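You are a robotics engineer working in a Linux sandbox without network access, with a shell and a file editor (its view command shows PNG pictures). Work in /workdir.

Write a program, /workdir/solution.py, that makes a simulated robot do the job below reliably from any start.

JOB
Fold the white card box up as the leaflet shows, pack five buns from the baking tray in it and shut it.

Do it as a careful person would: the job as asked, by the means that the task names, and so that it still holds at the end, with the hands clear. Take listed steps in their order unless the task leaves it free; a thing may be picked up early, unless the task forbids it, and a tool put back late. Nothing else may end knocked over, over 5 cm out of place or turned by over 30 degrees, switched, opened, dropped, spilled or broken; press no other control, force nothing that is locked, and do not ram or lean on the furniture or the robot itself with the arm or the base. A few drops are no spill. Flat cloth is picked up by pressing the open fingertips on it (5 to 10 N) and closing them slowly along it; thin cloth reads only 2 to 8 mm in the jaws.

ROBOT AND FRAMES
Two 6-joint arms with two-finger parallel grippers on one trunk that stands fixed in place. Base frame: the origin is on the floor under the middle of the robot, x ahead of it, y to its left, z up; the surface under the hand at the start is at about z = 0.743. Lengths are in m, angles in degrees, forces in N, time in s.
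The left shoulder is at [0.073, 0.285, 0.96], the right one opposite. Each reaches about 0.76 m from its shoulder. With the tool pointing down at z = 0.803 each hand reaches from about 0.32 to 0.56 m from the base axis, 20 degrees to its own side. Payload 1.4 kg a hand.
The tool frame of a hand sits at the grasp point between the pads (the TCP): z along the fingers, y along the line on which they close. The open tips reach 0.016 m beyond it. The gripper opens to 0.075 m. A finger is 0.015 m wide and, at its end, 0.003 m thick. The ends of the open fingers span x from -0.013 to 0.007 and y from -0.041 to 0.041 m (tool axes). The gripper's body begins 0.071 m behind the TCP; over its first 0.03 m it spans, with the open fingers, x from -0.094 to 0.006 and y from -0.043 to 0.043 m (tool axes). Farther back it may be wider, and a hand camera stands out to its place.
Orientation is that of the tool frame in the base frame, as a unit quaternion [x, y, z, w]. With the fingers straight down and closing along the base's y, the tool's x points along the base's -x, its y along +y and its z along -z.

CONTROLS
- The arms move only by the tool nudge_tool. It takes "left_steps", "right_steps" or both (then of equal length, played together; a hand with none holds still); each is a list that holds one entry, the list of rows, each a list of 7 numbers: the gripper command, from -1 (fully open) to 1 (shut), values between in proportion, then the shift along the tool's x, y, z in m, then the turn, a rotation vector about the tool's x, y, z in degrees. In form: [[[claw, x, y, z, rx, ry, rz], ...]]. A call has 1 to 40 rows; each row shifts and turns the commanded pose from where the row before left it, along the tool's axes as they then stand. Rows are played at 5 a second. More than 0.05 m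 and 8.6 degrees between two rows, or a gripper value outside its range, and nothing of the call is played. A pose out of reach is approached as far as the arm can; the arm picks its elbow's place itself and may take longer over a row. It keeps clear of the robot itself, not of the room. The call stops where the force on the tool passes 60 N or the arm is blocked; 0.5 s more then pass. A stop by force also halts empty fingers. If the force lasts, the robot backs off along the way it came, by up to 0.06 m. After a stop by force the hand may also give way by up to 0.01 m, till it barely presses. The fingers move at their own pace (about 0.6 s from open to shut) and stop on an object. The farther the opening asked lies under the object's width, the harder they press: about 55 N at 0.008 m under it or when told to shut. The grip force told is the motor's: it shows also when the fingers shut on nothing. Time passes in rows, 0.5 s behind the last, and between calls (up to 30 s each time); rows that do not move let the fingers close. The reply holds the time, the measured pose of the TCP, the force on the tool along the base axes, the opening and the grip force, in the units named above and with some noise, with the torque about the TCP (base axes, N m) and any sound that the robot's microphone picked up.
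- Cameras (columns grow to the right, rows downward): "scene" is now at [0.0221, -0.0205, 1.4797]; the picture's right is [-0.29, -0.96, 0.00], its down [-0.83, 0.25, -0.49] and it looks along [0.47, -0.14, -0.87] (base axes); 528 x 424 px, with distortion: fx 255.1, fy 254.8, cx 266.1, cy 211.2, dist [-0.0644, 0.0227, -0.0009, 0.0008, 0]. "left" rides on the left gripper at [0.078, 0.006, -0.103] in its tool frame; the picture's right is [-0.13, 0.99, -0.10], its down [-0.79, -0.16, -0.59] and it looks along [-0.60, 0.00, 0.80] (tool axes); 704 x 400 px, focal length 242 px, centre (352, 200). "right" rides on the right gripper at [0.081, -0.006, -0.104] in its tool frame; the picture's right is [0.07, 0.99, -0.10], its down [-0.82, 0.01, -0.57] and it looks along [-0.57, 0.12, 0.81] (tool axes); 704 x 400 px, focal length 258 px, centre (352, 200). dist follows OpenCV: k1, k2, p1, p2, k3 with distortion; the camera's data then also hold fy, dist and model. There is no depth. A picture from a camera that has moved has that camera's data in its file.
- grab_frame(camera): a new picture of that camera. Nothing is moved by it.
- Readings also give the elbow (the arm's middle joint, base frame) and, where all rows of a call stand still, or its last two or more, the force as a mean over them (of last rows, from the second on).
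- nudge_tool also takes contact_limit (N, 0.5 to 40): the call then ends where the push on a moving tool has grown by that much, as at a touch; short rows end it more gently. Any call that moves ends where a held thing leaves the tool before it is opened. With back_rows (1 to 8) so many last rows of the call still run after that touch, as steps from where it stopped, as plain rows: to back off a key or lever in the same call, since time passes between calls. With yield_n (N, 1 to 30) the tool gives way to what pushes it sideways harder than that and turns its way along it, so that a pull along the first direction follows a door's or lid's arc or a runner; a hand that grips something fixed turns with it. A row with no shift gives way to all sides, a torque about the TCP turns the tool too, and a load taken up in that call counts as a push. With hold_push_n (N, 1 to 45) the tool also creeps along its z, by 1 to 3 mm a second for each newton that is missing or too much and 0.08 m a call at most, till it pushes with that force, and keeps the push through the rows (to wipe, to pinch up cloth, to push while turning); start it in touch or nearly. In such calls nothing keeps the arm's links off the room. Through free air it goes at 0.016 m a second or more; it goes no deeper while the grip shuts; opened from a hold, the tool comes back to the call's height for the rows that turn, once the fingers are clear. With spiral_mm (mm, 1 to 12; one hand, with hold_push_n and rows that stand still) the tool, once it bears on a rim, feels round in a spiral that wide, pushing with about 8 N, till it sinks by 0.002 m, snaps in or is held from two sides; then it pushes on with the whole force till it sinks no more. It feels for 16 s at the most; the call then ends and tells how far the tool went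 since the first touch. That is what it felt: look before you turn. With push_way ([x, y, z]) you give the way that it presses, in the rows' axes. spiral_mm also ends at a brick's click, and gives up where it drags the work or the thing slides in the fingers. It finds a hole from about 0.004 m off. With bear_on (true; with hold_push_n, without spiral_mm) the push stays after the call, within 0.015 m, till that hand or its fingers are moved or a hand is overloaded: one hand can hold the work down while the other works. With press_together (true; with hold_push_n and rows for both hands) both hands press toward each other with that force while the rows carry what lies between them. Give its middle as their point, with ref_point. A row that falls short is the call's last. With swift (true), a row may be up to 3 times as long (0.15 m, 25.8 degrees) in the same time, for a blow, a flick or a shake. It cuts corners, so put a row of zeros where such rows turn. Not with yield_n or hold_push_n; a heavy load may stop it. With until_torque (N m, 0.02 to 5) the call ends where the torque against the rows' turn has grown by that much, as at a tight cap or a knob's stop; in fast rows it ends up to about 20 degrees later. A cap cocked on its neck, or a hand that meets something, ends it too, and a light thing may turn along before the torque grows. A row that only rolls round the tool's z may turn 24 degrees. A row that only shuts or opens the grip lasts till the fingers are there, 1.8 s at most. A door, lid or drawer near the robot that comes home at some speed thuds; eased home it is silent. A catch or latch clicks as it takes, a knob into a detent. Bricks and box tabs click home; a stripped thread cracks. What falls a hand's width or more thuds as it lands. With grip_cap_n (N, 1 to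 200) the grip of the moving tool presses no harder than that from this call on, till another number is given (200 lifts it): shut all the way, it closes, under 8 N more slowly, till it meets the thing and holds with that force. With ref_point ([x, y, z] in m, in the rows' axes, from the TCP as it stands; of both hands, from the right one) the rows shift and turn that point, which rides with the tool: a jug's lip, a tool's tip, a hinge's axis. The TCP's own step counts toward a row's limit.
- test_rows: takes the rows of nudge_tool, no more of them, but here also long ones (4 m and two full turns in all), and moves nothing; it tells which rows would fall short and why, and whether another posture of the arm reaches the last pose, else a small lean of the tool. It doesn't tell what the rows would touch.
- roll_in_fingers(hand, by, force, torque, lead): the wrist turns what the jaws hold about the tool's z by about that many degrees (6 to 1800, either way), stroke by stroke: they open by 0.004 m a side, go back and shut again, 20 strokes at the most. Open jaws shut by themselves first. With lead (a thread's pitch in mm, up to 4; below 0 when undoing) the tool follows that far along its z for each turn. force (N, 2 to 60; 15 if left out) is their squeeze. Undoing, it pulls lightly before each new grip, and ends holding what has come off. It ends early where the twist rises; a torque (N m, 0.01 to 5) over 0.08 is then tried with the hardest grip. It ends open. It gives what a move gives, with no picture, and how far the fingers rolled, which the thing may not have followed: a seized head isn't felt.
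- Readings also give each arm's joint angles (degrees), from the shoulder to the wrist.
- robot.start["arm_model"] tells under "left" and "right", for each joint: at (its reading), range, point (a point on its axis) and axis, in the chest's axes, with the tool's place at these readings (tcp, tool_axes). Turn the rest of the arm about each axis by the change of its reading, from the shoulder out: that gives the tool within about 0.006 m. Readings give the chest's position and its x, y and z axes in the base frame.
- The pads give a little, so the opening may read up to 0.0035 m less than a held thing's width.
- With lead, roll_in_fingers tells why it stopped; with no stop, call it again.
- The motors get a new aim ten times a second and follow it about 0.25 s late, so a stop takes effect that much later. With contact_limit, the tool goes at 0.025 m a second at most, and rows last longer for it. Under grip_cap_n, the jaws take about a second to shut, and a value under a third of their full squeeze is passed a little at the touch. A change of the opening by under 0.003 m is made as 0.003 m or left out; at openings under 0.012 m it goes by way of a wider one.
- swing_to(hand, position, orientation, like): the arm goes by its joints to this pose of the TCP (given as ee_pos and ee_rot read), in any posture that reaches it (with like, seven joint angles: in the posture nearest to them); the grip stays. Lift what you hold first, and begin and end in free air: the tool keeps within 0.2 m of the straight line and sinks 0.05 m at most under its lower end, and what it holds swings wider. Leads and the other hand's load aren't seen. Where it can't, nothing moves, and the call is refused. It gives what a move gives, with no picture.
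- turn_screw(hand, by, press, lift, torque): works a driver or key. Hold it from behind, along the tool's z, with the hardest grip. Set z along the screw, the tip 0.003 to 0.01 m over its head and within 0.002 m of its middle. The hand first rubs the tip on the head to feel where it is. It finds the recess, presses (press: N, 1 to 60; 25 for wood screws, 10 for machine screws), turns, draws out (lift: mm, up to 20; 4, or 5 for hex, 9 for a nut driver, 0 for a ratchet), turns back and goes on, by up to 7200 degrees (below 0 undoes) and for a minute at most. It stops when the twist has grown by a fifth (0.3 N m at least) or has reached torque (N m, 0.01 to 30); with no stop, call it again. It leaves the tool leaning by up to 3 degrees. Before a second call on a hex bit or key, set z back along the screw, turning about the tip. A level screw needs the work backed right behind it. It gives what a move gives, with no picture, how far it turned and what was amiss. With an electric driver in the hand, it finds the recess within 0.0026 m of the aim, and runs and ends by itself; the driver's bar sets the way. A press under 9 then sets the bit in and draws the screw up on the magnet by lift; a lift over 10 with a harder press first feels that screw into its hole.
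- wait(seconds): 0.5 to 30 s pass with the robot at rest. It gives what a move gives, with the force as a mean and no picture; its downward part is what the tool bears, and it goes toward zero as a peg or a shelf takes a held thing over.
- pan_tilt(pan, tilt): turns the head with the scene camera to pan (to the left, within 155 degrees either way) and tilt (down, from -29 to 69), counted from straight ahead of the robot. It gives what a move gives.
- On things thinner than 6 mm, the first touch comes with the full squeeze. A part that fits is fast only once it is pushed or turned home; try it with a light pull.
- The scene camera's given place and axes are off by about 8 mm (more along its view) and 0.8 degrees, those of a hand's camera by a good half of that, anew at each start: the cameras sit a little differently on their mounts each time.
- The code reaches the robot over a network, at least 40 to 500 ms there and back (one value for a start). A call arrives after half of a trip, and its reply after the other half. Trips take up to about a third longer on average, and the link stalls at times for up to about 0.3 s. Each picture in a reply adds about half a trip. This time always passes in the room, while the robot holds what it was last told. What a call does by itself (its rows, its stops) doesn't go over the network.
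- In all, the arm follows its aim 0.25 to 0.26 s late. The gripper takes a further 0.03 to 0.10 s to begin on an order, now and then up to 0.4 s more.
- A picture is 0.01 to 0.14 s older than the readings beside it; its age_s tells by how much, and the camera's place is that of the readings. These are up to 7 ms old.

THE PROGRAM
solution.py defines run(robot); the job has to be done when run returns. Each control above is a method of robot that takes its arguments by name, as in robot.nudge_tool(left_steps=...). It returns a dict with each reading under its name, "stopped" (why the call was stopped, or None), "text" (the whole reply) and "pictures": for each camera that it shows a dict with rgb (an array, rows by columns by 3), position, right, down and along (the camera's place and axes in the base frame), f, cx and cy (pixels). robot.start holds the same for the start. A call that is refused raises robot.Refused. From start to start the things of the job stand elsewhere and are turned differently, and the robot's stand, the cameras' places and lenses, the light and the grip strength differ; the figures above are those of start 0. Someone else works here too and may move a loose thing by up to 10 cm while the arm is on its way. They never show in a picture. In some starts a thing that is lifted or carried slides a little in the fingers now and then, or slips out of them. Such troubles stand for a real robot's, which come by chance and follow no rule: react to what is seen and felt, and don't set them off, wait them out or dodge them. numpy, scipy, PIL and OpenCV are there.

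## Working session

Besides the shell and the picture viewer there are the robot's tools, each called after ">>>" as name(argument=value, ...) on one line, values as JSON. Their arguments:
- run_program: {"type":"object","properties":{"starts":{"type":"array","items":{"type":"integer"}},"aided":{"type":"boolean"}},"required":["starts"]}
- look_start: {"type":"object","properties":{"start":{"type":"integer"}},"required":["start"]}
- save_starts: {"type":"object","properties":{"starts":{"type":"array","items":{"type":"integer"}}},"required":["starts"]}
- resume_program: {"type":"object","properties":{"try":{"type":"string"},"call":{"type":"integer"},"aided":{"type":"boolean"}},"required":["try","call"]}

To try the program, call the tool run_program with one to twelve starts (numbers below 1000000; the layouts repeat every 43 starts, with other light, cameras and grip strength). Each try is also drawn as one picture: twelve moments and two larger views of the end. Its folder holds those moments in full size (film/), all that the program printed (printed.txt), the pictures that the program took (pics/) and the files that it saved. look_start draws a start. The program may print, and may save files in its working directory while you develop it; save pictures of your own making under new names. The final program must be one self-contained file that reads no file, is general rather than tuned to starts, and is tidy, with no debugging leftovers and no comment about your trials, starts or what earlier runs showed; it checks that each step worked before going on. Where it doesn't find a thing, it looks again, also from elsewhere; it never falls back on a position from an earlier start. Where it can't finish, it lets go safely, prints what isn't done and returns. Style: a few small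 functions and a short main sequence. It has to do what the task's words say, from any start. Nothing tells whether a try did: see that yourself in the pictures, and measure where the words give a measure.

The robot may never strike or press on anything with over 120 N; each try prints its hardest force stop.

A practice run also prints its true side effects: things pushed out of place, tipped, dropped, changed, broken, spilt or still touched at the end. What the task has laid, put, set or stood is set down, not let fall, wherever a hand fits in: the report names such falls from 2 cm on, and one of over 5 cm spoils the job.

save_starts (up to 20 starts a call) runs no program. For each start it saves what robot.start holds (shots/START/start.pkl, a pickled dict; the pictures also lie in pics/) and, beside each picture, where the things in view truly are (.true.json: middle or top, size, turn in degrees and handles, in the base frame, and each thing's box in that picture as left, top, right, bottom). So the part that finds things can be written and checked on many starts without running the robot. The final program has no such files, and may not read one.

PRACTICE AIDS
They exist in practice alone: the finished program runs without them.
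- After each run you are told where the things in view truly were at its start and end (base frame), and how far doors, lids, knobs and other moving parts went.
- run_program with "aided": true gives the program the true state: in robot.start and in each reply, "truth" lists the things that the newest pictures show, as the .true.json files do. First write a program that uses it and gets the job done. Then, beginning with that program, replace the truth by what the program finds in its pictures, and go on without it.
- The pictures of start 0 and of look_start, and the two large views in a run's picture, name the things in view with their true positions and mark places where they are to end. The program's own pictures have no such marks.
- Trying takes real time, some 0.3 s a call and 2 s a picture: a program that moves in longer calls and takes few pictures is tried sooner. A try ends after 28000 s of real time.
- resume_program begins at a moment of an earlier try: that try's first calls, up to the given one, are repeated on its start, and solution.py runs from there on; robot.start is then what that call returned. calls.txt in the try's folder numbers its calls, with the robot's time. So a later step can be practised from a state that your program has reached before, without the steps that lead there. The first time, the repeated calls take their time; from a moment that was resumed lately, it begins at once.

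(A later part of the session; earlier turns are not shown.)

```bash
cd /workdir && ls && cat core.py see.py
```

```text
blanks.pkl
brief.sh
bunframes.pkl
buns.py
cal2.pkl
charts.py
core.py
crop.py
dev.py
dry.py
ed.py
edges.pkl
fold.py
forces.py
j.py
job.py
latch.py
lay.py
lib0.py
maps.py
marks.py
mk.py
mont.py
nt.sh
off.py
old
ov.py
pic.py
pics
runs
see.py
shots
show.py
solution.py
start0
stats.py
strokes.py
t15.py
t16.py
t17.py
t18.py
t19.py
t20.py
t21.py
t22.py
t23.py
t24.py
t25.py
t26.py
t27.py
t28.py
t29.py
t30.py
t31.py
t32.py
t33.py
t34.py
t35.py
t36.py
t37.py
t38.py
t39.py
top.py
v
vis0.py
vis1.py
x1.py
x2.py
x3.py
import itertools
import math
import re
from contextlib import suppress

import cv2
import numpy as np
from numpy.linalg import inv, norm
from scipy.ndimage import binary_opening, distance_transform_edt, label
from scipy.optimize import least_squares
from scipy.spatial.transform import Rotation

# ---------------------------------------------------------------- frames (4 x 4, mm, degrees)

X, Y, Z = 0, 1, 2


def sin(angle):
    return math.sin(math.radians(angle))


def cos(angle):
    return math.cos(math.radians(angle))


def shift(x=0.0, y=0.0, z=0.0):
    frame = np.eye(4)
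    frame[:3, 3] = x, y, z
    return frame


def turn(axis, angle):
    frame = np.eye(4)
    i, j = (axis + 1) % 3, (axis + 2) % 3
    c, s = cos(angle), sin(angle)
    frame[i, i], frame[i, j], frame[j, i], frame[j, j] = c, -s, s, c
    return frame


def twist(frame):
    """A frame as six numbers: its shift and its rotation vector."""
    return np.r_[frame[:3, 3], Rotation.from_matrix(frame[:3, :3]).as_rotvec(degrees=True)]


def untwist(six):
    frame = shift(*six[:3])
    frame[:3, :3] = Rotation.from_rotvec(six[3:6], degrees=True).as_matrix()
    return frame


def raised_to(level, frame):
    return shift(z=max(0, level - frame[Z, 3])) @ frame


def carry(frame, points):
    return np.asarray(points, float) @ frame[:3, :3].T + frame[:3, 3]


# ---------------------------------------------------------------- the box

def mirrored(half):
    return half + [(-x, y) for x, y in half[::-1]]


def flipped(outline):
    return [(-x, y) for x, y in outline[::-1]]


FRONT_EAR = [(47.3, 0), (47.3, 38.5), (36.5, 59.2), (2.5, 59.2), (2.5, 0)]
BACK_EAR = [(47.3, 0), (47.3, 36.5), (36.5, 56.2), (2.5, 56.2), (2.5, 0)]
WING = [(175.3, 0), (159.3, 40.7), (51, 40.7), (23.3, 26.5), (9, 13), (5.4, 0)]
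SIDE = mirrored([(93.2, 0), (93.2, 49.5)])

# Panel: parent, place of its crease on the parent (x, y, heading), outline.
# A panel's x runs along its crease, its y away from the crease, its z out of its inner face.
PANELS = {
    "base": (None, (0, 0, 0), mirrored([(91.5, -96.5), (91.5, 96.5)])),
    "left side": ("base", (-91.5, 0, 90), SIDE),
    "right side": ("base", (91.5, 0, -90), SIDE),
    "left front ear": ("left side", (-93.2, 0, 90), FRONT_EAR),
    "right front ear": ("right side", (93.2, 0, -90), flipped(FRONT_EAR)),
    "left back ear": ("left side", (93.2, 0, -90), flipped(BACK_EAR)),
    "right back ear": ("right side", (-93.2, 0, 90), BACK_EAR),
    "front wall": ("base", (0, -96.5, 180), mirrored([(93, 0), (93, 49)])),
    "wall top": ("front wall", (0, 49, 0), mirrored([(88, 0), (88, 6.7)])),
    "inner wall": ("wall top", (0, 6.7, 0), mirrored([(88, 0), (86, 45.7), (69, 45.7), (67, 48.7), (35, 48.7), (33, 45.7)])),
    "back wall": ("base", (0, 96.5, 0), mirrored([(91, 0), (91, 49.8)])),
    "lid": ("back wall", (0, 49.8, 0), mirrored([(87, 0), (87, 182.3)])),
    "left lid wing": ("lid", (-87, 0, 90), WING),
    "right lid wing": ("lid", (87, 0, -90), flipped(WING)),
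    "lid flap": ("lid", (0, 182.3, 0), mirrored([(81, 0), (70, 40.4)])),
}


class Box:
    """Where the box is (the middle of its base) and how far each crease is folded."""

    def __init__(self, pose):
        self.pose = pose
        self.angles = dict.fromkeys(PANELS, 0.0)

    def crease(self, name):
        parent, (x, y, heading), _ = PANELS[name]
        return (self.panel(parent) if parent else self.pose) @ shift(x, y) @ turn(Z, heading)

    def panel(self, name):
        return self.crease(name) @ turn(X, self.angles[name])

    def corners(self, name):
        return carry(self.panel(name), np.pad(PANELS[name][2], ((0, 0), (0, 1))))

    def level(self, height):
        return self.pose[Z, 3] + height

    def is_at(self, pose, within):
        off = twist(inv(self.pose) @ pose)
        return norm(off[:2]) < within and abs(off[5]) < within / 3


def carried_by(name):
    return [name] + [other for child in PANELS if PANELS[child][0] == name for other in carried_by(child)]


def depth(name):
    return max(y for _, y in PANELS[name][2])


# ---------------------------------------------------------------- the arms

OPEN = 75
TOOL = shift(z=16) @ turn(Y, 180)  # the TCP in a hand's frame, which lies between the tips, z up the fingers
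STIFFNESS = np.radians([80e3, 80e3, 80e3, 10e3, 10e3, 10e3]) * np.pi / 180
FRICTION = np.array([0.13, 0.25, 0.25, 0.2, 0.2, 0.2])  # degrees by which each joint trails its aim
UPPER_ARM, FOREARM, ELBOW_CRANK = 264.0, 252.3, 13.8
HAND = [(0, 45, 0), (0, -45, 0), (0, 62, 95), (0, -62, 95), (-100, 0, 120), (95, 0, 95)]


class Failed(Exception):
    pass


class Arm:
    def __init__(self, robot, side):
        model = robot.start["arm_model"][side]
        self.robot, self.side, self.reply = robot, side, robot.start
        self.foot = shift(*1000 * np.add(model["point"][0], robot.start["chest position"])[:2], 1000 * robot.start["chest position"][2])
        self.limits = np.delete(model["range"], 2, axis=0)
        self.offsets = self.usual = self.lag = np.zeros(6)
        self.bracket = self.drift = np.eye(4)
        self.sent, self.width, self.clicked = self.reading(), self.opening(), False
        self.forget()

    def forget(self):
        self.queue, self.aim, self.load = [], self.pose(), np.zeros((3, 4))

    def fail(self, why):
        self.forget()
        raise Failed(f"the {self.side} arm {why}")

    def opening(self):
        return 1000 * self.reply[self.side + "_gripper_width"]

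    def reading(self):
        tcp = shift(*np.multiply(1000, self.reply[self.side + "_ee_pos"]))
        tcp[:3, :3] = Rotation.from_quat(self.reply[self.side + "_ee_rot"]).as_matrix()
        return self.drift @ tcp @ inv(TOOL)

    def pose(self):
        return self.forward(self.joints(self.reading()) + self.offsets)

    def correct(self, play):
        self.offsets = self.usual + play
        self.aim, self.sent = self.pose(), self.forward(self.joints(self.reading()) + self.lag)

    def rebase(self, move):
        self.foot, self.drift, self.sent, self.aim = move @ self.foot, move @ self.drift, move @ self.sent, move @ self.aim

    def forward(self, q):
        elbow = self.foot @ turn(Z, -q[0]) @ shift(20) @ turn(Y, q[1]) @ shift(z=UPPER_ARM)
        wrist = elbow @ turn(Y, q[2] - ELBOW_CRANK) @ shift(z=FOREARM) @ turn(Y, q[3] + ELBOW_CRANK - 180)
        return wrist @ shift(z=-74) @ turn(X, q[4] - 90) @ turn(Z, q[5]) @ shift(-44, 0, -182.7)

    def joints(self, pose):
        wrist = inv(self.foot) @ pose @ shift(44, 0, 182.7)
        swing = -math.degrees(math.atan2(wrist[Y, 3], wrist[X, 3]))
        wrist = turn(Z, swing) @ wrist
        pitch = math.atan2(wrist[X, Z], wrist[Z, Z])
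        out, up = wrist[X, 3] + 74 * math.sin(pitch) - 20, wrist[Z, 3] + 74 * math.cos(pitch)
        bend = math.acos(np.clip((out ** 2 + up ** 2 - UPPER_ARM ** 2 - FOREARM ** 2) / (2 * UPPER_ARM * FOREARM), -1, 1))
        rise = math.atan2(out, up) - math.atan2(FOREARM * math.sin(bend), UPPER_ARM + FOREARM * math.cos(bend))
        q = np.degrees([rise, bend, pitch - rise - bend, -math.asin(wrist[Y, Z]), math.atan2(wrist[Y, X], wrist[Y, Y])])
        return np.r_[swing, q + [0, ELBOW_CRANK, 180 - ELBOW_CRANK, 90, 0]]

    def levers(self, q):
        """How a degree of each joint changes the hand's frame."""
        return np.array([self.forward(q + nudge) - self.forward(q - nudge) for nudge in np.eye(6) / 2])[:, :3]

    def needed_push(self, most):
        """The force that would bring the hand to its aim against what now holds it back."""
        levers = self.levers(self.joints(self.aim))[..., 3]
        push = self.load[:, 3] + np.linalg.solve(levers.T / STIFFNESS @ levers + np.eye(3), (self.aim - self.pose())[:3, 3])
        return push / max(1, norm(push) / most)

    def ease(self, poses):
        """Degrees by which the joints stay clear of their ends, and of a stretched elbow, over these poses."""
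        q = np.array([self.joints(pose) - self.offsets for pose in poses])
        return min((q - self.limits[:, 0]).min(), (self.limits[:, 1] - q).min(), (q[:, 2].min() - 35) / 2)

    def handiest(self, poses, ways, plenty=8):
        """The first of these turns of the hand in which it takes all the poses with ease."""
        return max(ways, key=lambda way: min(plenty, self.ease([pose @ way for pose in poses]), *(4 + self.room(pose @ way) / 4 for pose in poses)))

    def room(self, pose):
        """How far the hand keeps from the robot's body, in mm."""
        parts = carry(inv(self.drift) @ pose, HAND)
        return np.maximum(parts[:, X] - 170, parts[:, Z] - 890).min()

    def command(self, q, load):
        """Where to aim the soft joints so that they overcome their friction and exert a load.
        Where that aim would lie in the robot's body, the push is slanted a little outward."""
        levers = self.levers(q)
        for slant in np.linspace(0, 0.2, 11):
            beyond = np.tensordot(levers, load - np.outer([slant, 0, 0], load[Z])) / STIFFNESS
            pose = self.forward(q - self.offsets + self.lag + beyond / max(1, abs(beyond).max() / 24, norm(beyond @ levers[..., 3]) / 170))
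            if self.room(pose) > 0:
                break
        return pose

    def to(self, pose=None, width=None, push=(0, 0, 0), at=(0, 0, 0), step=30, rows=1):
        """Queue a straight move, at whose end the hand exerts the force `push` at its point `at`."""
        start, before = self.aim, self.load
        self.aim, self.load = start if pose is None else pose, np.outer(push, [*at, 1])
        self.width = self.width if width is None else width
        way = twist(inv(start) @ self.aim)
        rows = math.ceil(max(rows, norm(way[:3]) / step, norm(way[3:]) / 8, norm(push - before[:, 3]) / 7))
        q = self.joints(start)
        for part in np.arange(1, rows + 1) / rows:
            goal = start @ untwist(way * part)
            if self.ease([goal]) < -3:
                self.fail("can't reach its work")
            self.lag, q = np.clip(self.lag + self.joints(goal) - q, -FRICTION, FRICTION), self.joints(goal)
            self.queue.append((self.command(q, before + part * (self.load - before)), self.width))
        return self

    def over(self, pose, level):
        """A pose raised to the height `level`, and leaned about the tips as far as the arm needs it."""
        heading, raised = turn(Z, -self.joints(pose)[0]), raised_to(level, pose)
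        axis = pose[:3, :3].T @ heading[:3, Y]
        return raised @ self.handiest([raised], [untwist([0, 0, 0, *-lean * axis]) for lean in range(0, 45, 4)], 3)

    def travel(self, pose, level, width=OPEN):
        """Queue a move to a pose by way of the height `level`."""
        if self.aim[Z, 3] < level:
            self.to(self.over(self.aim, level))
        here, there = self.joints(self.aim), self.joints(self.over(pose, level))
        for q in np.linspace(here, there, 2 + int(max(norm(there - here) / 8, norm((pose - self.aim)[:2, 3]) / 45)))[1:]:
            self.to(raised_to(level, self.forward(q)), width, step=48)
        return self.to(pose)

    def go(self, grip=200):
        """Play what is queued, squeezing with at most `grip` N."""
        while self.queue:
            rows, sent = [], self.sent
            while len(rows) < min(40, len(self.queue)):
                pose, width = self.queue[len(rows)]
                way = twist(inv(sent @ TOOL) @ pose @ TOOL)
                parts = math.ceil(max(1, norm(way[:3]) / 49, norm(way[3:]) / 8.5))
                sent = sent @ TOOL @ untwist(way / parts) @ inv(TOOL)
                if parts > 1:
                    self.queue.insert(len(rows), (sent, width))
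                rows.append(np.r_[np.clip(1 - 2 * width / OPEN, -1, 1), way[:3] / parts / 1000, way[3:] / parts].tolist())
            if self.side + " hand would fall short" in self.robot.test_rows(**{self.side + "_steps": [rows]}):
                self.fail("has no room for its work")
            self.reply, self.sent = self.robot.nudge_tool(**{self.side + "_steps": [rows]}, grip_cap_n=grip), sent
            self.clicked |= "click" in self.reply["text"]
            if self.reply["stopped"]:
                self.other.reply = self.reply
                self.sent, self.other.sent = self.reading(), self.other.reading()
                if "left the tool" not in self.reply["stopped"]:
                    self.fail("was stopped on its way")
                rows = rows[:int(re.search(r"row (\d+)", self.reply["stopped"])[1])]
            del self.queue[:len(rows)]


# ---------------------------------------------------------------- seeing

FINGER = [(x, y, z) for z, xs, ys in ((-3, (-9, 8), (35, 43)), (35, (-9, 36), (35, 56)), (90, (-14, 80), (35, 76))) for x in xs for y in ys]
GRIPPER = [FINGER, np.multiply(FINGER, [1, -1, 1]), [(x, y, z) for x in (-14, 95) for y in (-76, 76) for z in (80, 125)]]
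TABLE = 742
PLAY = (0.15, 0.2, 0.25, 0.4, 0.5, 0.3)  # degrees by which the joints' offsets change from pose to pose
SLACK = np.array([0.5, 0.4, 0.6, 3, 3, 3])  # and how large they may be
SLOTS = [[(x, -92.4), (x + 35.5, -92.4), (x + 35.5, -88.3), (x, -88.3)] for x in (-68.5, 33)]


def unit(vectors):
    return vectors / (norm(vectors, axis=-1, keepdims=True) + 1e-9)


def pick(image, pixels):
    return cv2.remap(image, np.float32(pixels), None, cv2.INTER_LINEAR)


def marks_on(name):
    """Points on a panel's edges as rows of x, y, the edge's direction, and whether it is a crease."""
    hinges = [(x, y, -sin(heading), cos(heading)) for parent, (x, y, heading), _ in PANELS.values() if parent == name]
    rows = []
    for loop in [PANELS[name][2]] + ([slot[::-1] for slot in SLOTS] if name == "base" else []):
        for a, b in zip(np.array(loop, float), np.roll(loop, -1, axis=0)):
            way = (b - a) / norm(b - a)
            for point in a + np.arange(3, norm(b - a) - 2, 4)[:, None] * way:
                if all(abs((point[0] - x) * dx + (point[1] - y) * dy) > 0.01 for x, y, dx, dy in hinges):
                    rows.append([*point, *way, name != "base" and point[1] == 0])
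    return np.array(rows)


MARKS = {name: marks_on(name) for name in PANELS}


def edges_of(box, eye, names=PANELS):
    """The marks on the faces that look at the eye: places, directions (card on the left), and crease flags."""
    parts = []
    for name in names:
        frame, marks = box.panel(name), MARKS[name]
        face = np.sign(frame[:3, Z] @ (eye - frame[:3, 3]))
< truncated lines 395-472 >
...ch mark in sight, how much the picture looks like that edge at each step (pixels)."""
        pixels, across, kinds, in_sight = self.marks(box, names)
        sample = lambda image, off: pick(image, pixels[:, None] + across[:, None] * (steps + off)[:, None])
        grooved, outermost = kinds[:, None] == 1, kinds[:, None] == 3
        strength = np.where(grooved, sample(self.hazy, 5) + sample(self.hazy, -5) - 2 * sample(self.hazy, 0), norm(sample(self.soft, 1) - sample(self.soft, -1), axis=-1))
        peaks = (strength > np.roll(strength, 1, axis=1)) & (strength >= np.roll(strength, -1, axis=1)) & (abs(steps) < steps[-1])
        peaks &= in_sight[:, None] & (sample(self.clear, -4) * sample(self.clear, 4) > 0.99)
        likely = np.where(grooved, sample(self.card, 0), sample(self.card, -3) * (1 - 0.7 * outermost * sample(self.card, 3)))
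        return pixels, across, in_sight, peaks * likely * strength / (sample(self.hazy, 0) + 1)


def slopes_of(view, box, place, state, names):
    """How each mark's pixel moves with each number of the state."""
    eye, moves = view.camera()[:3, 3], []
    for nudge in np.eye(len(state) + 1)[:, :-1]:
        place(state + 0.01 * nudge)
        moves.append(view.pixels(edges_of(box, eye, names)[0]))
    return 100 * (np.array(moves[:-1]) - moves[-1])


def fit_roughly(view, box, place, state, names):
    """Search widely for the state that has card inside the box's outline and none outside."""
    dice, spread = np.random.default_rng(0), 2.0
    for blur in (14, 10, 7, 5, 4, 3):
        place(state)
        pixels, across, kinds, in_sight = view.marks(box, names)
        used = np.flatnonzero(in_sight & (kinds == 3))[::2]
        if len(used) < 10:
            break
        tries = spread * dice.normal(size=(3000, len(state))) * dice.random((3000, 1)) ** 0.5
        spots = pixels[used] + np.tensordot(tries, slopes_of(view, box, place, state, names)[:, used], 1)
        card, reach = cv2.GaussianBlur(view.card, (0, 0), blur / 1.5), blur * across[used]
        scores = ((pick(card, spots - reach) - pick(card, spots + reach)) * pick(view.clear, spots + reach)).sum(1) - 0.3 * ((state + tries) ** 2).sum(1)
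        state, spread = state + tries[scores.argmax()], 0.65 * spread
    return state


def fit(views, box, place, state, names):
    """Refine the state till the box's edges lie on those in the views. Returns the share of them that were found."""
    for slack in (0.5, 0.3, 0.15, 0.05, 0, 0):
        rows, errors, count, steps = [], [], 0, np.linspace(-1, 1, 61) * (4 + 30 * slack)
        for view in views:
            place(state)
            _, across, in_sight, likeness = view.profiles(box, steps, names)
            slopes = (slopes_of(view, box, place, state, names) * across).sum(2).T
            likeness = likeness * np.exp(-(steps / (2 * slack * norm(slopes, axis=1, keepdims=True) + 3)) ** 4)
            found = likeness.max(1) > 0.07 + 0.15 * slack
            rows.append(slopes[found])
            errors.append(steps[likeness.argmax(1)][found])
            count += in_sight.sum()
        rows, errors, change = np.concatenate(rows), np.concatenate(errors), 0 * state
        for scale in np.geomspace(1 + 15 * slack, 0.7 + 3 * slack, 8):
            weights = 0.25 / (scale ** 2 + (errors - rows @ change) ** 2)
            change = np.linalg.solve(rows.T * weights @ rows + np.eye(len(state)), rows.T * weights @ errors - state)
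        state = state + change
    place(state)
    return (abs(errors - rows @ change) < 1.5).sum() / max(count, 60)


def true_up_bracket(arm, views):
    """Shift the hand camera so that the open fingertips lie where it sees them, dark in all the views."""
    tips, view, seen = np.array([[-5.2, -39, 0], [-5.2, 39, 0]]), views[0], []
    brightest = np.max([view.rgb for view in views], axis=(0, 3))
    for tip, behind in zip(view.pixels(tips, view.mount), view.pixels(tips + [3, 0, 10], view.mount)):
        ahead = (tip - behind) / norm(tip - behind)
        patch = cv2.resize(cv2.getRectSubPix(brightest, (71, 71), tuple(tip)), None, fx=4, fy=4, interpolation=cv2.INTER_CUBIC)
        dark = np.uint8(patch < np.percentile(patch, [8, 55]).mean())
        blobs = cv2.connectedComponents(cv2.morphologyEx(dark, cv2.MORPH_OPEN, cv2.getStructuringElement(cv2.MORPH_ELLIPSE, (15, 15))))[1]
        finger = (np.argwhere(blobs == 1 + np.bincount(blobs[-1], minlength=2)[1:].argmax())[:, ::-1] + 0.5) / 4 - 35.5 + tip
        reach = finger @ ahead
        end = finger[reach > reach.max() - 2].mean(0)
        seen.append(end + ahead * (reach.max() - end @ ahead))
    move = shift(*least_squares(lambda by: (view.pixels(tips, shift(*by) @ view.mount) - seen).ravel(), np.zeros(3)).x)
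    arm.bracket = move @ arm.bracket
    for view in views:
        view.mount = move @ view.mount


def glance(arm):
    arm.view = View(arm.robot.grab_frame(camera=arm.side)["pictures"][arm.side], arm)
    return arm.view


def views_from(arm, spots):
    """A view from each of the spots for which the arm has room."""
    for spot in spots:
        with suppress(Failed):
            arm.travel(spot, spot[Z, 3]).to().go()
            yield glance(arm)


def match(views, box, moved, rise=0, slack=(0,) * 6, turned=3, loose=(), names=PANELS):
    """Fit the box's pose, the angles of the loose creases and the arm's joint offsets to the views.
    `moved`, `rise`, `turned` and `slack` tell how far off the box's place, height and heading and the offsets may be."""
    arm, pose, angles = views[0].arm, box.pose, dict(box.angles)
    usual, plays = arm.usual if arm else 0, np.concatenate([view.play / PLAY for view in views])
    doubt = np.r_[moved, moved, rise, min(moved / 3, turned), slack, PLAY * len(views), [4] * len(loose)]

    def place(state):
        numbers = state * doubt
        box.pose = pose @ shift(*numbers[:3]) @ turn(Z, numbers[3])
        box.angles.update({name: angles[name] + more for name, more in zip(loose, numbers[10 + len(plays):])})
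        if arm:
            arm.usual = usual + numbers[4:10]
            for view, play in zip(views, numbers[10:10 + len(plays)].reshape(-1, 6)):
                view.play = play

    state = np.r_[np.zeros(10), plays, np.zeros(len(loose))]
    for view in views:
        view.card = view.cardness(box)
    if moved > 3 and len(views) == 1:
        state = fit_roughly(views[0], box, place, state, names)
    return fit(views, box, place, state, names)


def support(views, box, name, angle, expected):
    """How well the views, and what is expected, bear out that a crease stands at this angle."""
    box.angles[name], total = angle, -min(2, ((angle - expected) / 20) ** 2)
    cut = np.concatenate([MARKS[part][:, 4] for part in carried_by(name)]) == 0
    for view in views:
        _, _, in_sight, likeness = view.profiles(box, np.linspace(-2.5, 2.5, 11), carried_by(name))
        total += (np.minimum(likeness.max(1), 0.2) - 0.06)[in_sight & cut].sum()
    return total


def locate(view, box, loose=()):
    """Find the box in a view by its steady panels, near where it was or else farther off."""
    before, steady = box.pose, [name for name in PANELS if not any(name in carried_by(other) for other in loose)]
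    for moved in (6, 20, 45):
        view.share = match([view], box, moved, names=steady)
        if view.share > 0.5:
            return True
        box.pose, view.play = before, np.zeros(6)
    return False


def read_angles(views, box, loose):
    for name in loose:
        expected = box.angles[name]
        box.angles[name] = max(range(-2, 102, 2), key=lambda angle: support(views, box, name, angle, expected))
    return match(views, box, 2, loose=loose)


def viewpoints(arm, box, loose):
    """Poses near the hand's own from which it sees the box, and how the loose creases stand; the best first, and well apart."""
    def worth(pose):
        camera = pose @ arm.view.mount
        pixels, across, kinds, in_sight = arm.view.marks(box, camera=camera)
        ways = edges_of(box, camera[:3, 3])[1][in_sight & (kinds == 3), :2]
        worth = math.log(1 + np.linalg.eigvalsh(ways.T @ ways)[0]) - norm((pose - arm.aim)[:3, 3]) / 250
        for name, more in itertools.product(loose, (-16, 16)):
            box.angles[name] += more
            moves = ((arm.view.pixels(edges_of(box, camera[:3, 3])[0], camera) - pixels) * across).sum(1)
            box.angles[name] -= more
            worth += 0.6 * math.log(4 + (np.minimum(moves ** 2, 144) * np.where(kinds == 3, 1, 0.3))[in_sight].sum())
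        return worth

    raised = raised_to(box.level(95), arm.aim)
    poses = [shift(x, y) @ raised for x in (-120, -60, 0, 60) for y in (-140, -70, 0, 70, 140)]
    apart = lambda pose: norm((pose - arm.other.aim)[:2, 3])
    poses = [pose for pose in poses if apart(pose) >= min(220, apart(raised))]
    poses = sorted((pose for pose in poses if arm.ease([pose]) > 3 and 240 < pose[X, 3] < max(500, raised[X, 3] + 1)), key=worth)
    while poses:
        yield poses[-1]
        poses = [pose for pose in poses if abs(pose - poses[-1])[:2, 3].min() > 1]


def look(arm, box, loose=()):
    """Bring the box's pose up to date and, from two places, the angles of the loose creases."""
    views = []
    for view in views_from(arm, viewpoints(arm, box, loose)):
        if locate(view, box, loose):
            views.append(view)
        if len(views) > bool(loose):
            share = read_angles(views, box, loose)
            arm.correct(view.play / 2)
            return share
    raise Failed("the box is not to be seen")


def approach(arm, box, pose, level=80, width=OPEN, grip=200):
    """Go to a pose close to the box, follow if that has moved, and take out what is left of the errors."""
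    spot = inv(box.pose) @ pose
    for _ in range(3):
        arm.travel(box.pose @ spot, box.level(level), width).to().go(grip)
        before = box.pose
        if locate(glance(arm), box):
            arm.correct(arm.view.play)
        if box.is_at(before, 12):
            return arm.view.share
    raise Failed("the box does not stay in its place")


def from_above(view, z, pitch=4):
    """The picture laid onto a level, and the place of each of its pixels."""
    places = np.stack(np.meshgrid(np.arange(0, 900, pitch), np.arange(-640, 880, pitch), [z], indexing="ij"), -1)[:, :, 0]
    pixels = np.float32(view.pixels(places.reshape(-1, 3))).reshape(*places.shape[:2], 2)
    return cv2.remap(view.rgb, pixels, None, cv2.INTER_LINEAR), places


def find_blank(view, box):
    """Search the table for the flat box's outline, white on its inner side."""
    image, places = from_above(view, TABLE)
    white = np.minimum(np.float32(image.min(2)) / (image.max(2) + np.float32(40)), 0.62)
    slopes, guesses = np.gradient(cv2.GaussianBlur(white, (0, 0), 1.2)), []
    slopes /= norm(slopes, axis=0) + 0.01
    for heading in range(-60, 61, 3):
        blank, shape = Box(turn(Z, heading)), np.zeros((201, 201), np.float32)
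        for name in PANELS:
            cv2.fillPoly(shape, [np.int32(blank.corners(name)[:, 1::-1] / 4 + 100.5)], 1)
        scores = sum(cv2.filter2D(slope, -1, outline) for slope, outline in zip(slopes, np.gradient(shape)))
        guesses.append((scores.max(), heading, *places[np.unravel_index(scores.argmax(), scores.shape)]))
    _, heading, *place = max(guesses)
    box.pose = shift(*place) @ turn(Z, heading)
    return match([view], box, 3, 3)


def calibrate(arm, box, spots, turned):
    """Learn the arm's joint offsets, and the box's pose by that arm, from several views."""
    views, arm.usual = [], np.zeros(6)
    for spot in spots:
        arm.travel(arm.over(shift(*box.pose[:3, 3]) @ spot, 0), box.level(110)).to().go()
        views.append(glance(arm))
    true_up_bracket(arm, views)
    for count, view in enumerate(views, 1):
        match([view], box, 20 / count, 8 / count, SLACK / count, turned)
        share = match(views[:count], box, 15, 6, SLACK, turned)
    arm.correct(0)
    return share


class Table:
    """What the head camera tells of the table: how far it reaches and where it is bare."""

    def __init__(self, robot):
        robot.pan_tilt(pan=8, tilt=58)
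        self.robot, self.drift = robot, np.eye(4)

    def view(self):
        view = View(self.robot.grab_frame(camera="scene")["pictures"]["scene"])
        view.mount = self.drift @ view.mount
        return view

    def angle(self, box, name):
        view = self.view()
        locate(view, box, [name])
        read_angles([view], box, [name])
        return box.angles[name]

    def chart(self, view, box):
        """Note how deep each place lies in other things, and how far beyond the edge."""
        image, places = from_above(view, box.level(0))
        self.origin, tint = places[0, 0], np.log(cv2.GaussianBlur(np.float32(image), (0, 0), 1) + 50)
        tint -= 0.85 * tint.mean(2, keepdims=True)
        under = np.zeros(image.shape[:2], np.uint8)
        for name in PANELS:
            cv2.fillPoly(under, [np.int32((box.corners(name) - self.origin)[:, 1::-1] / 4)], 1)
        away = distance_transform_edt(1 - under, 4)
        wood = np.median(tint[(away > 8) & (away < 50) & (places[..., X] > box.pose[X, 3] - 40)], axis=0)
        contrast = norm(np.median(tint[away == 0], axis=0) - wood)
        even = norm(np.concatenate(np.gradient(tint, axis=(0, 1)), 2), axis=2) < 0.12 * contrast
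        unlike = norm(tint - wood, axis=2) / contrast
        parts, _ = label(binary_opening(even & (unlike < 0.8), iterations=2))
        bare = np.isin(parts, 1 + np.flatnonzero(np.bincount(parts[(away < 40) & (unlike < 0.3)])[1:] > 150))
        top = cv2.fillConvexPoly(0 * under, cv2.convexHull(np.argwhere(bare)[:, ::-1]), 1)
        things = binary_opening((top > 0) & ~bare & (away > 10), iterations=6)
        self.beyond = np.float32(distance_transform_edt(1 - top, 4))
        self.within = np.float32(np.maximum(0, 16 - distance_transform_edt(~things, 4)) + distance_transform_edt(things, 4))

    def station(self, box, x, y, heading, swing, footing, reach=700):
        """The pose nearest to this one, turned by `swing` at most, in which the box is clear of other things,
        on the table for `footing` mm to each side, and within `reach` of the right shoulder."""
        whole = carry(inv(box.pose), edges_of(box, box.pose[:3, 3])[0])
        low, feet = whole[whole[:, Z] < 45], [(x, y, 0) for x in (-footing, footing) for y in (-100, 200)]

        def pose(off):
            return shift(x + off[0], y + off[1], box.level(0)) @ turn(Z, heading + off[2])

        def cost(off):
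            on = lambda chart, points: pick(chart, (carry(inv(self.drift) @ pose(off), points) - self.origin)[None, :, 1::-1] / 4).max()
            return norm(np.divide(off, (30, 40, 6))) ** 2 + on(self.within, low) + on(self.beyond, feet) + max(0, norm(pose(off)[:2, 3] - (60, -300)) - reach)

        return pose(min(itertools.product(range(-60, 91, 6), range(-80, 81, 8), range(-swing, swing + 1, 3)), key=cost))
```

```bash
cd /workdir && cat fold.py
```

```text
# ---------------------------------------------------------------- folding

def park(arm):
    side = np.sign(arm.foot[Y, 3])
    arm.travel(shift(250, 500 * side, 960) @ turn(Z, 40 * side), TABLE + 135).to().go()
    arm.correct(0)


def leans(*angles, rolls=(0, 180)):
    """Turns of the hand about its closing line, either way round, that keep the camera high."""
    ways = [turn(Y, angle) @ turn(Z, roll) for angle in angles for roll in rolls]
    return [way for way in ways if way[Z, X] < sin(26)]


def stance(spot, tilt, width):
    """The hand with one tip planted on a spot, tilted about that tip."""
    return spot @ turn(X, tilt) @ shift(0, width / 2)


def lever(arm, box, name, along, way, goal, dip):
    """One stroke: plant a tip inside the crease, catch the panel's edge with the other finger and tilt.
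    Returns about how far the panel went."""
    start, flat = box.angles[name], box.angles[name] < 8
    length = depth(name) + 2 * (name == "front wall") * depth("wall top")
    inside = min((67 if flat else 64) - length * cos(max(0, start - 5)), 32 if name == "inner wall" else depth(name) + 5)
    shut = max(2 + inside * sin(goal) / sin(goal - 32), inside * cos(32) + depth(name) * cos(goal - 32))
    bite = [(-dip, 20, 11), (0, 12, 20), (3, 4, 30), (7, 4, 30), (11, 4, 30), (17, 4, 22), (24, 5, 15), (32, 5, 11)]
    bend = [(0, 35, 8), (14, 8, 8), (24, 7, 8), (32, 7, 8)] if start < 30 else [(tilt, 22, 8) for tilt in (0, 14, 24, 32, 32)]

    def hand(tilt, width):
        return stance(box.crease(name) @ shift(along, -inside, 1.5), tilt, width) @ way

    def move(tilt, width, claw, press=44 if flat else 33, inward=0.12, rows=3):
        push = box.crease(name)[:3, :3] @ [0, -inward * press, -press]
        return arm.to(hand(tilt, width), claw, push, (0, -way[Y, Y] * width / 2, 0), rows=rows)

    tilt = -dip * flat
    approach(arm, box, shift(z=25) @ hand(tilt, OPEN))
    arm.to(shift(z=10) @ hand(tilt, OPEN)).to(hand(tilt, OPEN), step=4)
    move(tilt, OPEN, OPEN, inward=0).go()
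    for tilt, closing, grip in bite if flat else bend:
        move(tilt, min(67, arm.opening()), max(shut, arm.opening() - closing)).go(grip)
    width = arm.opening()
    move(tilt, width, arm.width, rows=8)
    for part in (0.25, 0.5, 0.75, 1):
        opened = width + (OPEN - width) * min(1, 1.5 * part)
        move(tilt * (1 - 0.8 * part), opened, opened, 22, 0, 1)
    arm.to().to(shift(z=15) @ arm.aim).to().go(grip)
    return 42 if flat else 32 + math.degrees(math.acos(np.clip((width - inside * cos(32)) / length, -0.35, 1)))


def crease(arm, box, name, along, goal, enough):
    """Lever a panel up toward `goal` degrees, stroke by stroke, till it springs back no further than `enough`."""
    dips, station = itertools.cycle((3.5, 2, 5)), box.pose
    for stroke in range(10):
        if box.angles[name] > enough - 2 * max(0, stroke - 3):
            return
        if not box.is_at(station, 35):
            slide(arm, box, station)
        spot = box.crease(name) @ shift(along, -25, 1.5)
        poses = [stance(spot, -5, OPEN), stance(spot, 0, OPEN) @ shift(z=80), stance(spot, 32, OPEN), stance(spot, 32, 20)]
        way = arm.handiest(poses, [way @ turn(Y, -5) @ shift(-15) for way in leans(0, 10, -10, 20, -20)], 4)
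        box.angles[name] = 0.57 * lever(arm, box, name, along, way, goal, next(dips))
        look(arm, box, [name])
    raise Failed(f"the {name} would not fold")


def draw(arm, box, goal):
    """Feel down for the flat box and draw it to the goal under the fingertips."""
    arm.travel(shift(z=-65) @ arm.over(shift(*carry(box.pose, [0, 50, 80])), 0), box.level(80), 0).go(30)
    for _ in range(4):
        arm.to(shift(z=arm.pose()[Z, 3] - arm.aim[Z, 3] - 5) @ arm.aim, push=(0, 0, -10), step=4).go(30)
    way = (goal - box.pose)[:2, 3]
    arm.to(arm.over(shift(*way) @ arm.aim, 0), push=(*5 * unit(way), -12), step=10).to(shift(z=20) @ arm.aim).go(30)


def slide(arm, box, goal):
    """Take the box by a raised side and slide it to the goal."""
    holds = [inv(box.pose) @ box.panel(name) @ shift(along, 32) @ turn(X, -90) @ turn(X, (90 - box.angles[name]) / 2) @ way
             for way in leans(0, 15, -15) for along in (0, 45, -45) for name in ("left side", "right side") if box.angles[name] > 55]
    if box.is_at(goal, 15) or not holds:
        return
    hold = arm.handiest([box.pose, goal, shift(z=50) @ box.pose, shift(z=50) @ goal], holds)
    arm.travel(box.pose @ hold, box.level(80), 30).to(width=0, rows=4).go(30)
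    start, way = box.pose, twist(inv(box.pose) @ goal)
    for part in np.linspace(0, 1, 5):
        arm.to(start @ untwist(way * part) @ shift(z=1) @ hold, step=15)
    arm.to().to(width=30, rows=3).to(arm.aim @ shift(z=45)).to(width=OPEN, rows=2).go(30)
    box.pose = goal
    look(arm, box)
    if not box.is_at(goal, 30):
        raise Failed("the box did not come along")


def pin(arm, box, spots, press=15):
    """Hold the box down with both tips, at the first of these spots that comes easily."""
    spot = box.pose @ arm.handiest([box.pose, shift(z=70) @ box.pose], spots)
    arm.travel(shift(z=14) @ spot, box.level(70), 0).to(spot, step=4).to(push=(0, 0, -press)).go(30)


def fold_ear(arm, box, name, peak, enough=68):
    """Take an ear by its faces and roll it in about its crease, well past square."""
    side, up = PANELS[name][0], np.sign(PANELS[name][2][1][0])

    def hold(angle, stand=85):
        posed = Box(box.pose)
        posed.angles.update({side: stand, name: angle})
        spot = carry(posed.panel(name), [33 * up, 40, 0])
        posed.angles[side] = np.interp(angle, (10, 50), (90 if "right" in side else 85, 85))
        return shift(*spot - posed.panel(name)[:3, 3]) @ posed.panel(name) @ turn(Y, 90 * up)

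    def farthest(way):
        return next((angle - 5 for angle in range(int(start), peak, 5) if arm.ease([hold(angle) @ way]) < 2), peak)

    for _ in range(5):
        if box.angles[name] > enough:
            return
        start, stand = box.angles[name], box.angles[side]
        way = max(turn(Z, 90), turn(Z, -90), key=farthest)
        end = farthest(way)
        arm.travel(shift(*box.pose[:3, Y] * 150 * ("front" in name) + (0, 0, 60)) @ hold(start, stand) @ way, box.level(90), 34)
        arm.travel(hold(start, stand) @ way, box.level(75), 34).to(width=0, rows=5).go(40)
        for angle in [*np.linspace(start, end, 20), *[end] * 18, *np.linspace(end, 0.6 * end, 8)]:
            arm.to(hold(angle) @ way)
        arm.to(hold(angle, stand + 3) @ way).to(width=25, rows=3).to(shift(z=40) @ arm.aim).go(40)
        box.angles[name] = angle
        look(arm, box, [name])
    raise Failed(f"the {name} would not fold")


def roll_front(arm, box):
    """Raise the front wall with the outer finger, turn the inner wall down over the ears with the other,
    and press its tabs home with the body of the hand."""
    def hand(y, z, tilt, width, lean=22):
        return stance(box.pose @ shift(55, y - 96.5, z), tilt, width) @ turn(Y, -lean) @ turn(Z, 180)

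    sweep = [(-57 * cos(a) + 20 * cos(max(a, 55)) - 2, 57 * sin(a) - 20 * sin(max(a, 55)), max(35, a - 40), OPEN) for a in np.linspace(box.angles["front wall"] - 3, 86, 6)]
    sweep += [(3, 37, 46, OPEN), (3, 37, 46, OPEN), (-3, 38, 46, 58), (-4, 38, 42, 45), (-5, 38, 26, 39), (-5, 42, 8, 34)]
    approach(arm, box, hand(*sweep[0]) @ shift(0, 10, 55), 110)
    arm.to(hand(*sweep[0]) @ shift(0, 8)).go()
    for step in sweep:
        arm.to(hand(*step), step[3], arm.needed_push(20), rows=3).go(40)
    for z, width, press in (42, 32, 6), (40, 32, 12), (35, 32, 18), (30, 32, 24), (25, 32, 28), (20, 28, 24):
        arm.to(hand(-5, z, 0, width), width, (0, 2, -press), rows=4).go(40)
    for width, press in [(22, 20), (15, 24), (0, 14), (13, 23)] + [(0, 14), (13, 27), (10, 42), (0, 42)] * 24:
        if not arm.clicked:
            arm.to(hand(-2, 12, 0, max(width - 3, 10), 27), width, (0, 0, -press), (94, 0, 87), rows=5).go(30)
    arm.to().to(width=36, rows=3).to(shift(z=60) @ arm.aim).go(8)


def lid_at(box, angle):
    """The lid's frame when the back wall and the lid are folded by `angle` together."""
    return box.crease("back wall") @ turn(X, min(angle, 90)) @ shift(0, depth("back wall")) @ turn(X, max(0, angle - 90))


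def raise_back(arm, box, peak=94):
    """Lift the lid by its flap, so that the back wall's crease gives."""
    def hold(angle):
        return lid_at(box, angle) @ shift(0, depth("lid")) @ turn(X, box.angles["lid flap"] - angle / 10) @ shift(0, 20) @ turn(X, -90)

    way = arm.handiest([shift(z=40) @ hold(0) @ shift(z=35), hold(0), hold(peak)], [shift(along) @ turn(Y, -lean) for along in (0, -40) for lean in (15, 25, 35, 45)], 4)
    arm.travel(hold(0) @ shift(z=35) @ way, box.level(80), 26).to(hold(0) @ way, step=10).to(width=0, rows=5).go(30)
    for angle in [*np.linspace(0, peak, 9)[1:], peak, peak, *np.linspace(peak, 52, 4)]:
        arm.to(hold(angle) @ way, push=arm.needed_push(6), rows=3).go(30)
    arm.to().to(width=26, rows=3).to(hold(angle) @ shift(z=40) @ way).to(width=OPEN, rows=2).go(30)
    box.angles["back wall"] = 32


def behind_lid(box, angle):
    """The open hand with one tip on the lid's back; the other comes to lie behind the back wall."""
    spot = carry(inv(box.pose) @ lid_at(box, angle), [0, np.interp(angle, (25, 70, 85, 95, 110, 140), (175, 162, 162, 95, 95, 68)), np.interp(angle, (25, 70), (-17, -2))])
    return stance(box.pose @ shift(*spot), np.interp(angle, (25, 85, 135, 162, 180), (-20, -42, -42, -30, -20)), OPEN + 6) @ turn(Y, -25)


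def swing_lid(arm, box, start, end, most=8, step=7):
    for angle in np.linspace(start, end, 2 + int(abs(end - start) / step))[1:]:
        arm.to(behind_lid(box, angle), OPEN, arm.needed_push(most), (0, -OPEN / 2, 0), rows=2).go()


def before_box(box, y, z, tilt=22):
    """The shut hand at the front wall, the back of its rear finger about upright."""
    return box.pose @ shift(0, y, z) @ turn(X, tilt) @ turn(Y, -10)


def shut(arm, helper, box):
    """The arm pushes the lid over while the helper backs the box. Then the helper bends the flap down
    by its edge and gives way, as the arm presses the lid home."""
    helper.travel(before_box(box, -110, 38, 45), box.level(90), 0).to(before_box(box, -98, 38, 45)).go(30)
    arm.travel(behind_lid(box, 22) @ shift(0, 25), box.level(200)).go(30)
    swing_lid(arm, box, 22, 158)
    helper.to(before_box(box, -135, 55)).to(before_box(box, -132, 88)).go(30)
    for y, z in (-115, 86), (-109, 78), (-103, 73), (-94, 68), (-86, 66), (-79, 66), (-73, 66), (-73, 64):
        helper.to(before_box(box, y, z), push=helper.needed_push(5), rows=2).go(30)
    swing_lid(arm, box, 158, 174, 14, 4)
    helper.to(before_box(box, -95, 62), step=3).to(before_box(box, -135, 75)).go(30)
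    swing_lid(arm, box, 174, 184, 20, 4)


def stays_down(box, pressed, free):
    """How well the print on the lid lies in the later view where it lay in the first, or a few degrees higher."""
    def print_at(view, angle):
        spots = carry(lid_at(box, angle), [(x, y, 0) for x in range(-81, 82, 3) for y in range(95, 180, 3)])
        return np.log(pick(view.soft, view.pixels(spots)[None])[0]) @ [1, -1, 0]

    return max(np.corrcoef(print_at(pressed, 180), print_at(free, angle))[0, 1] for angle in range(176, 181))
```

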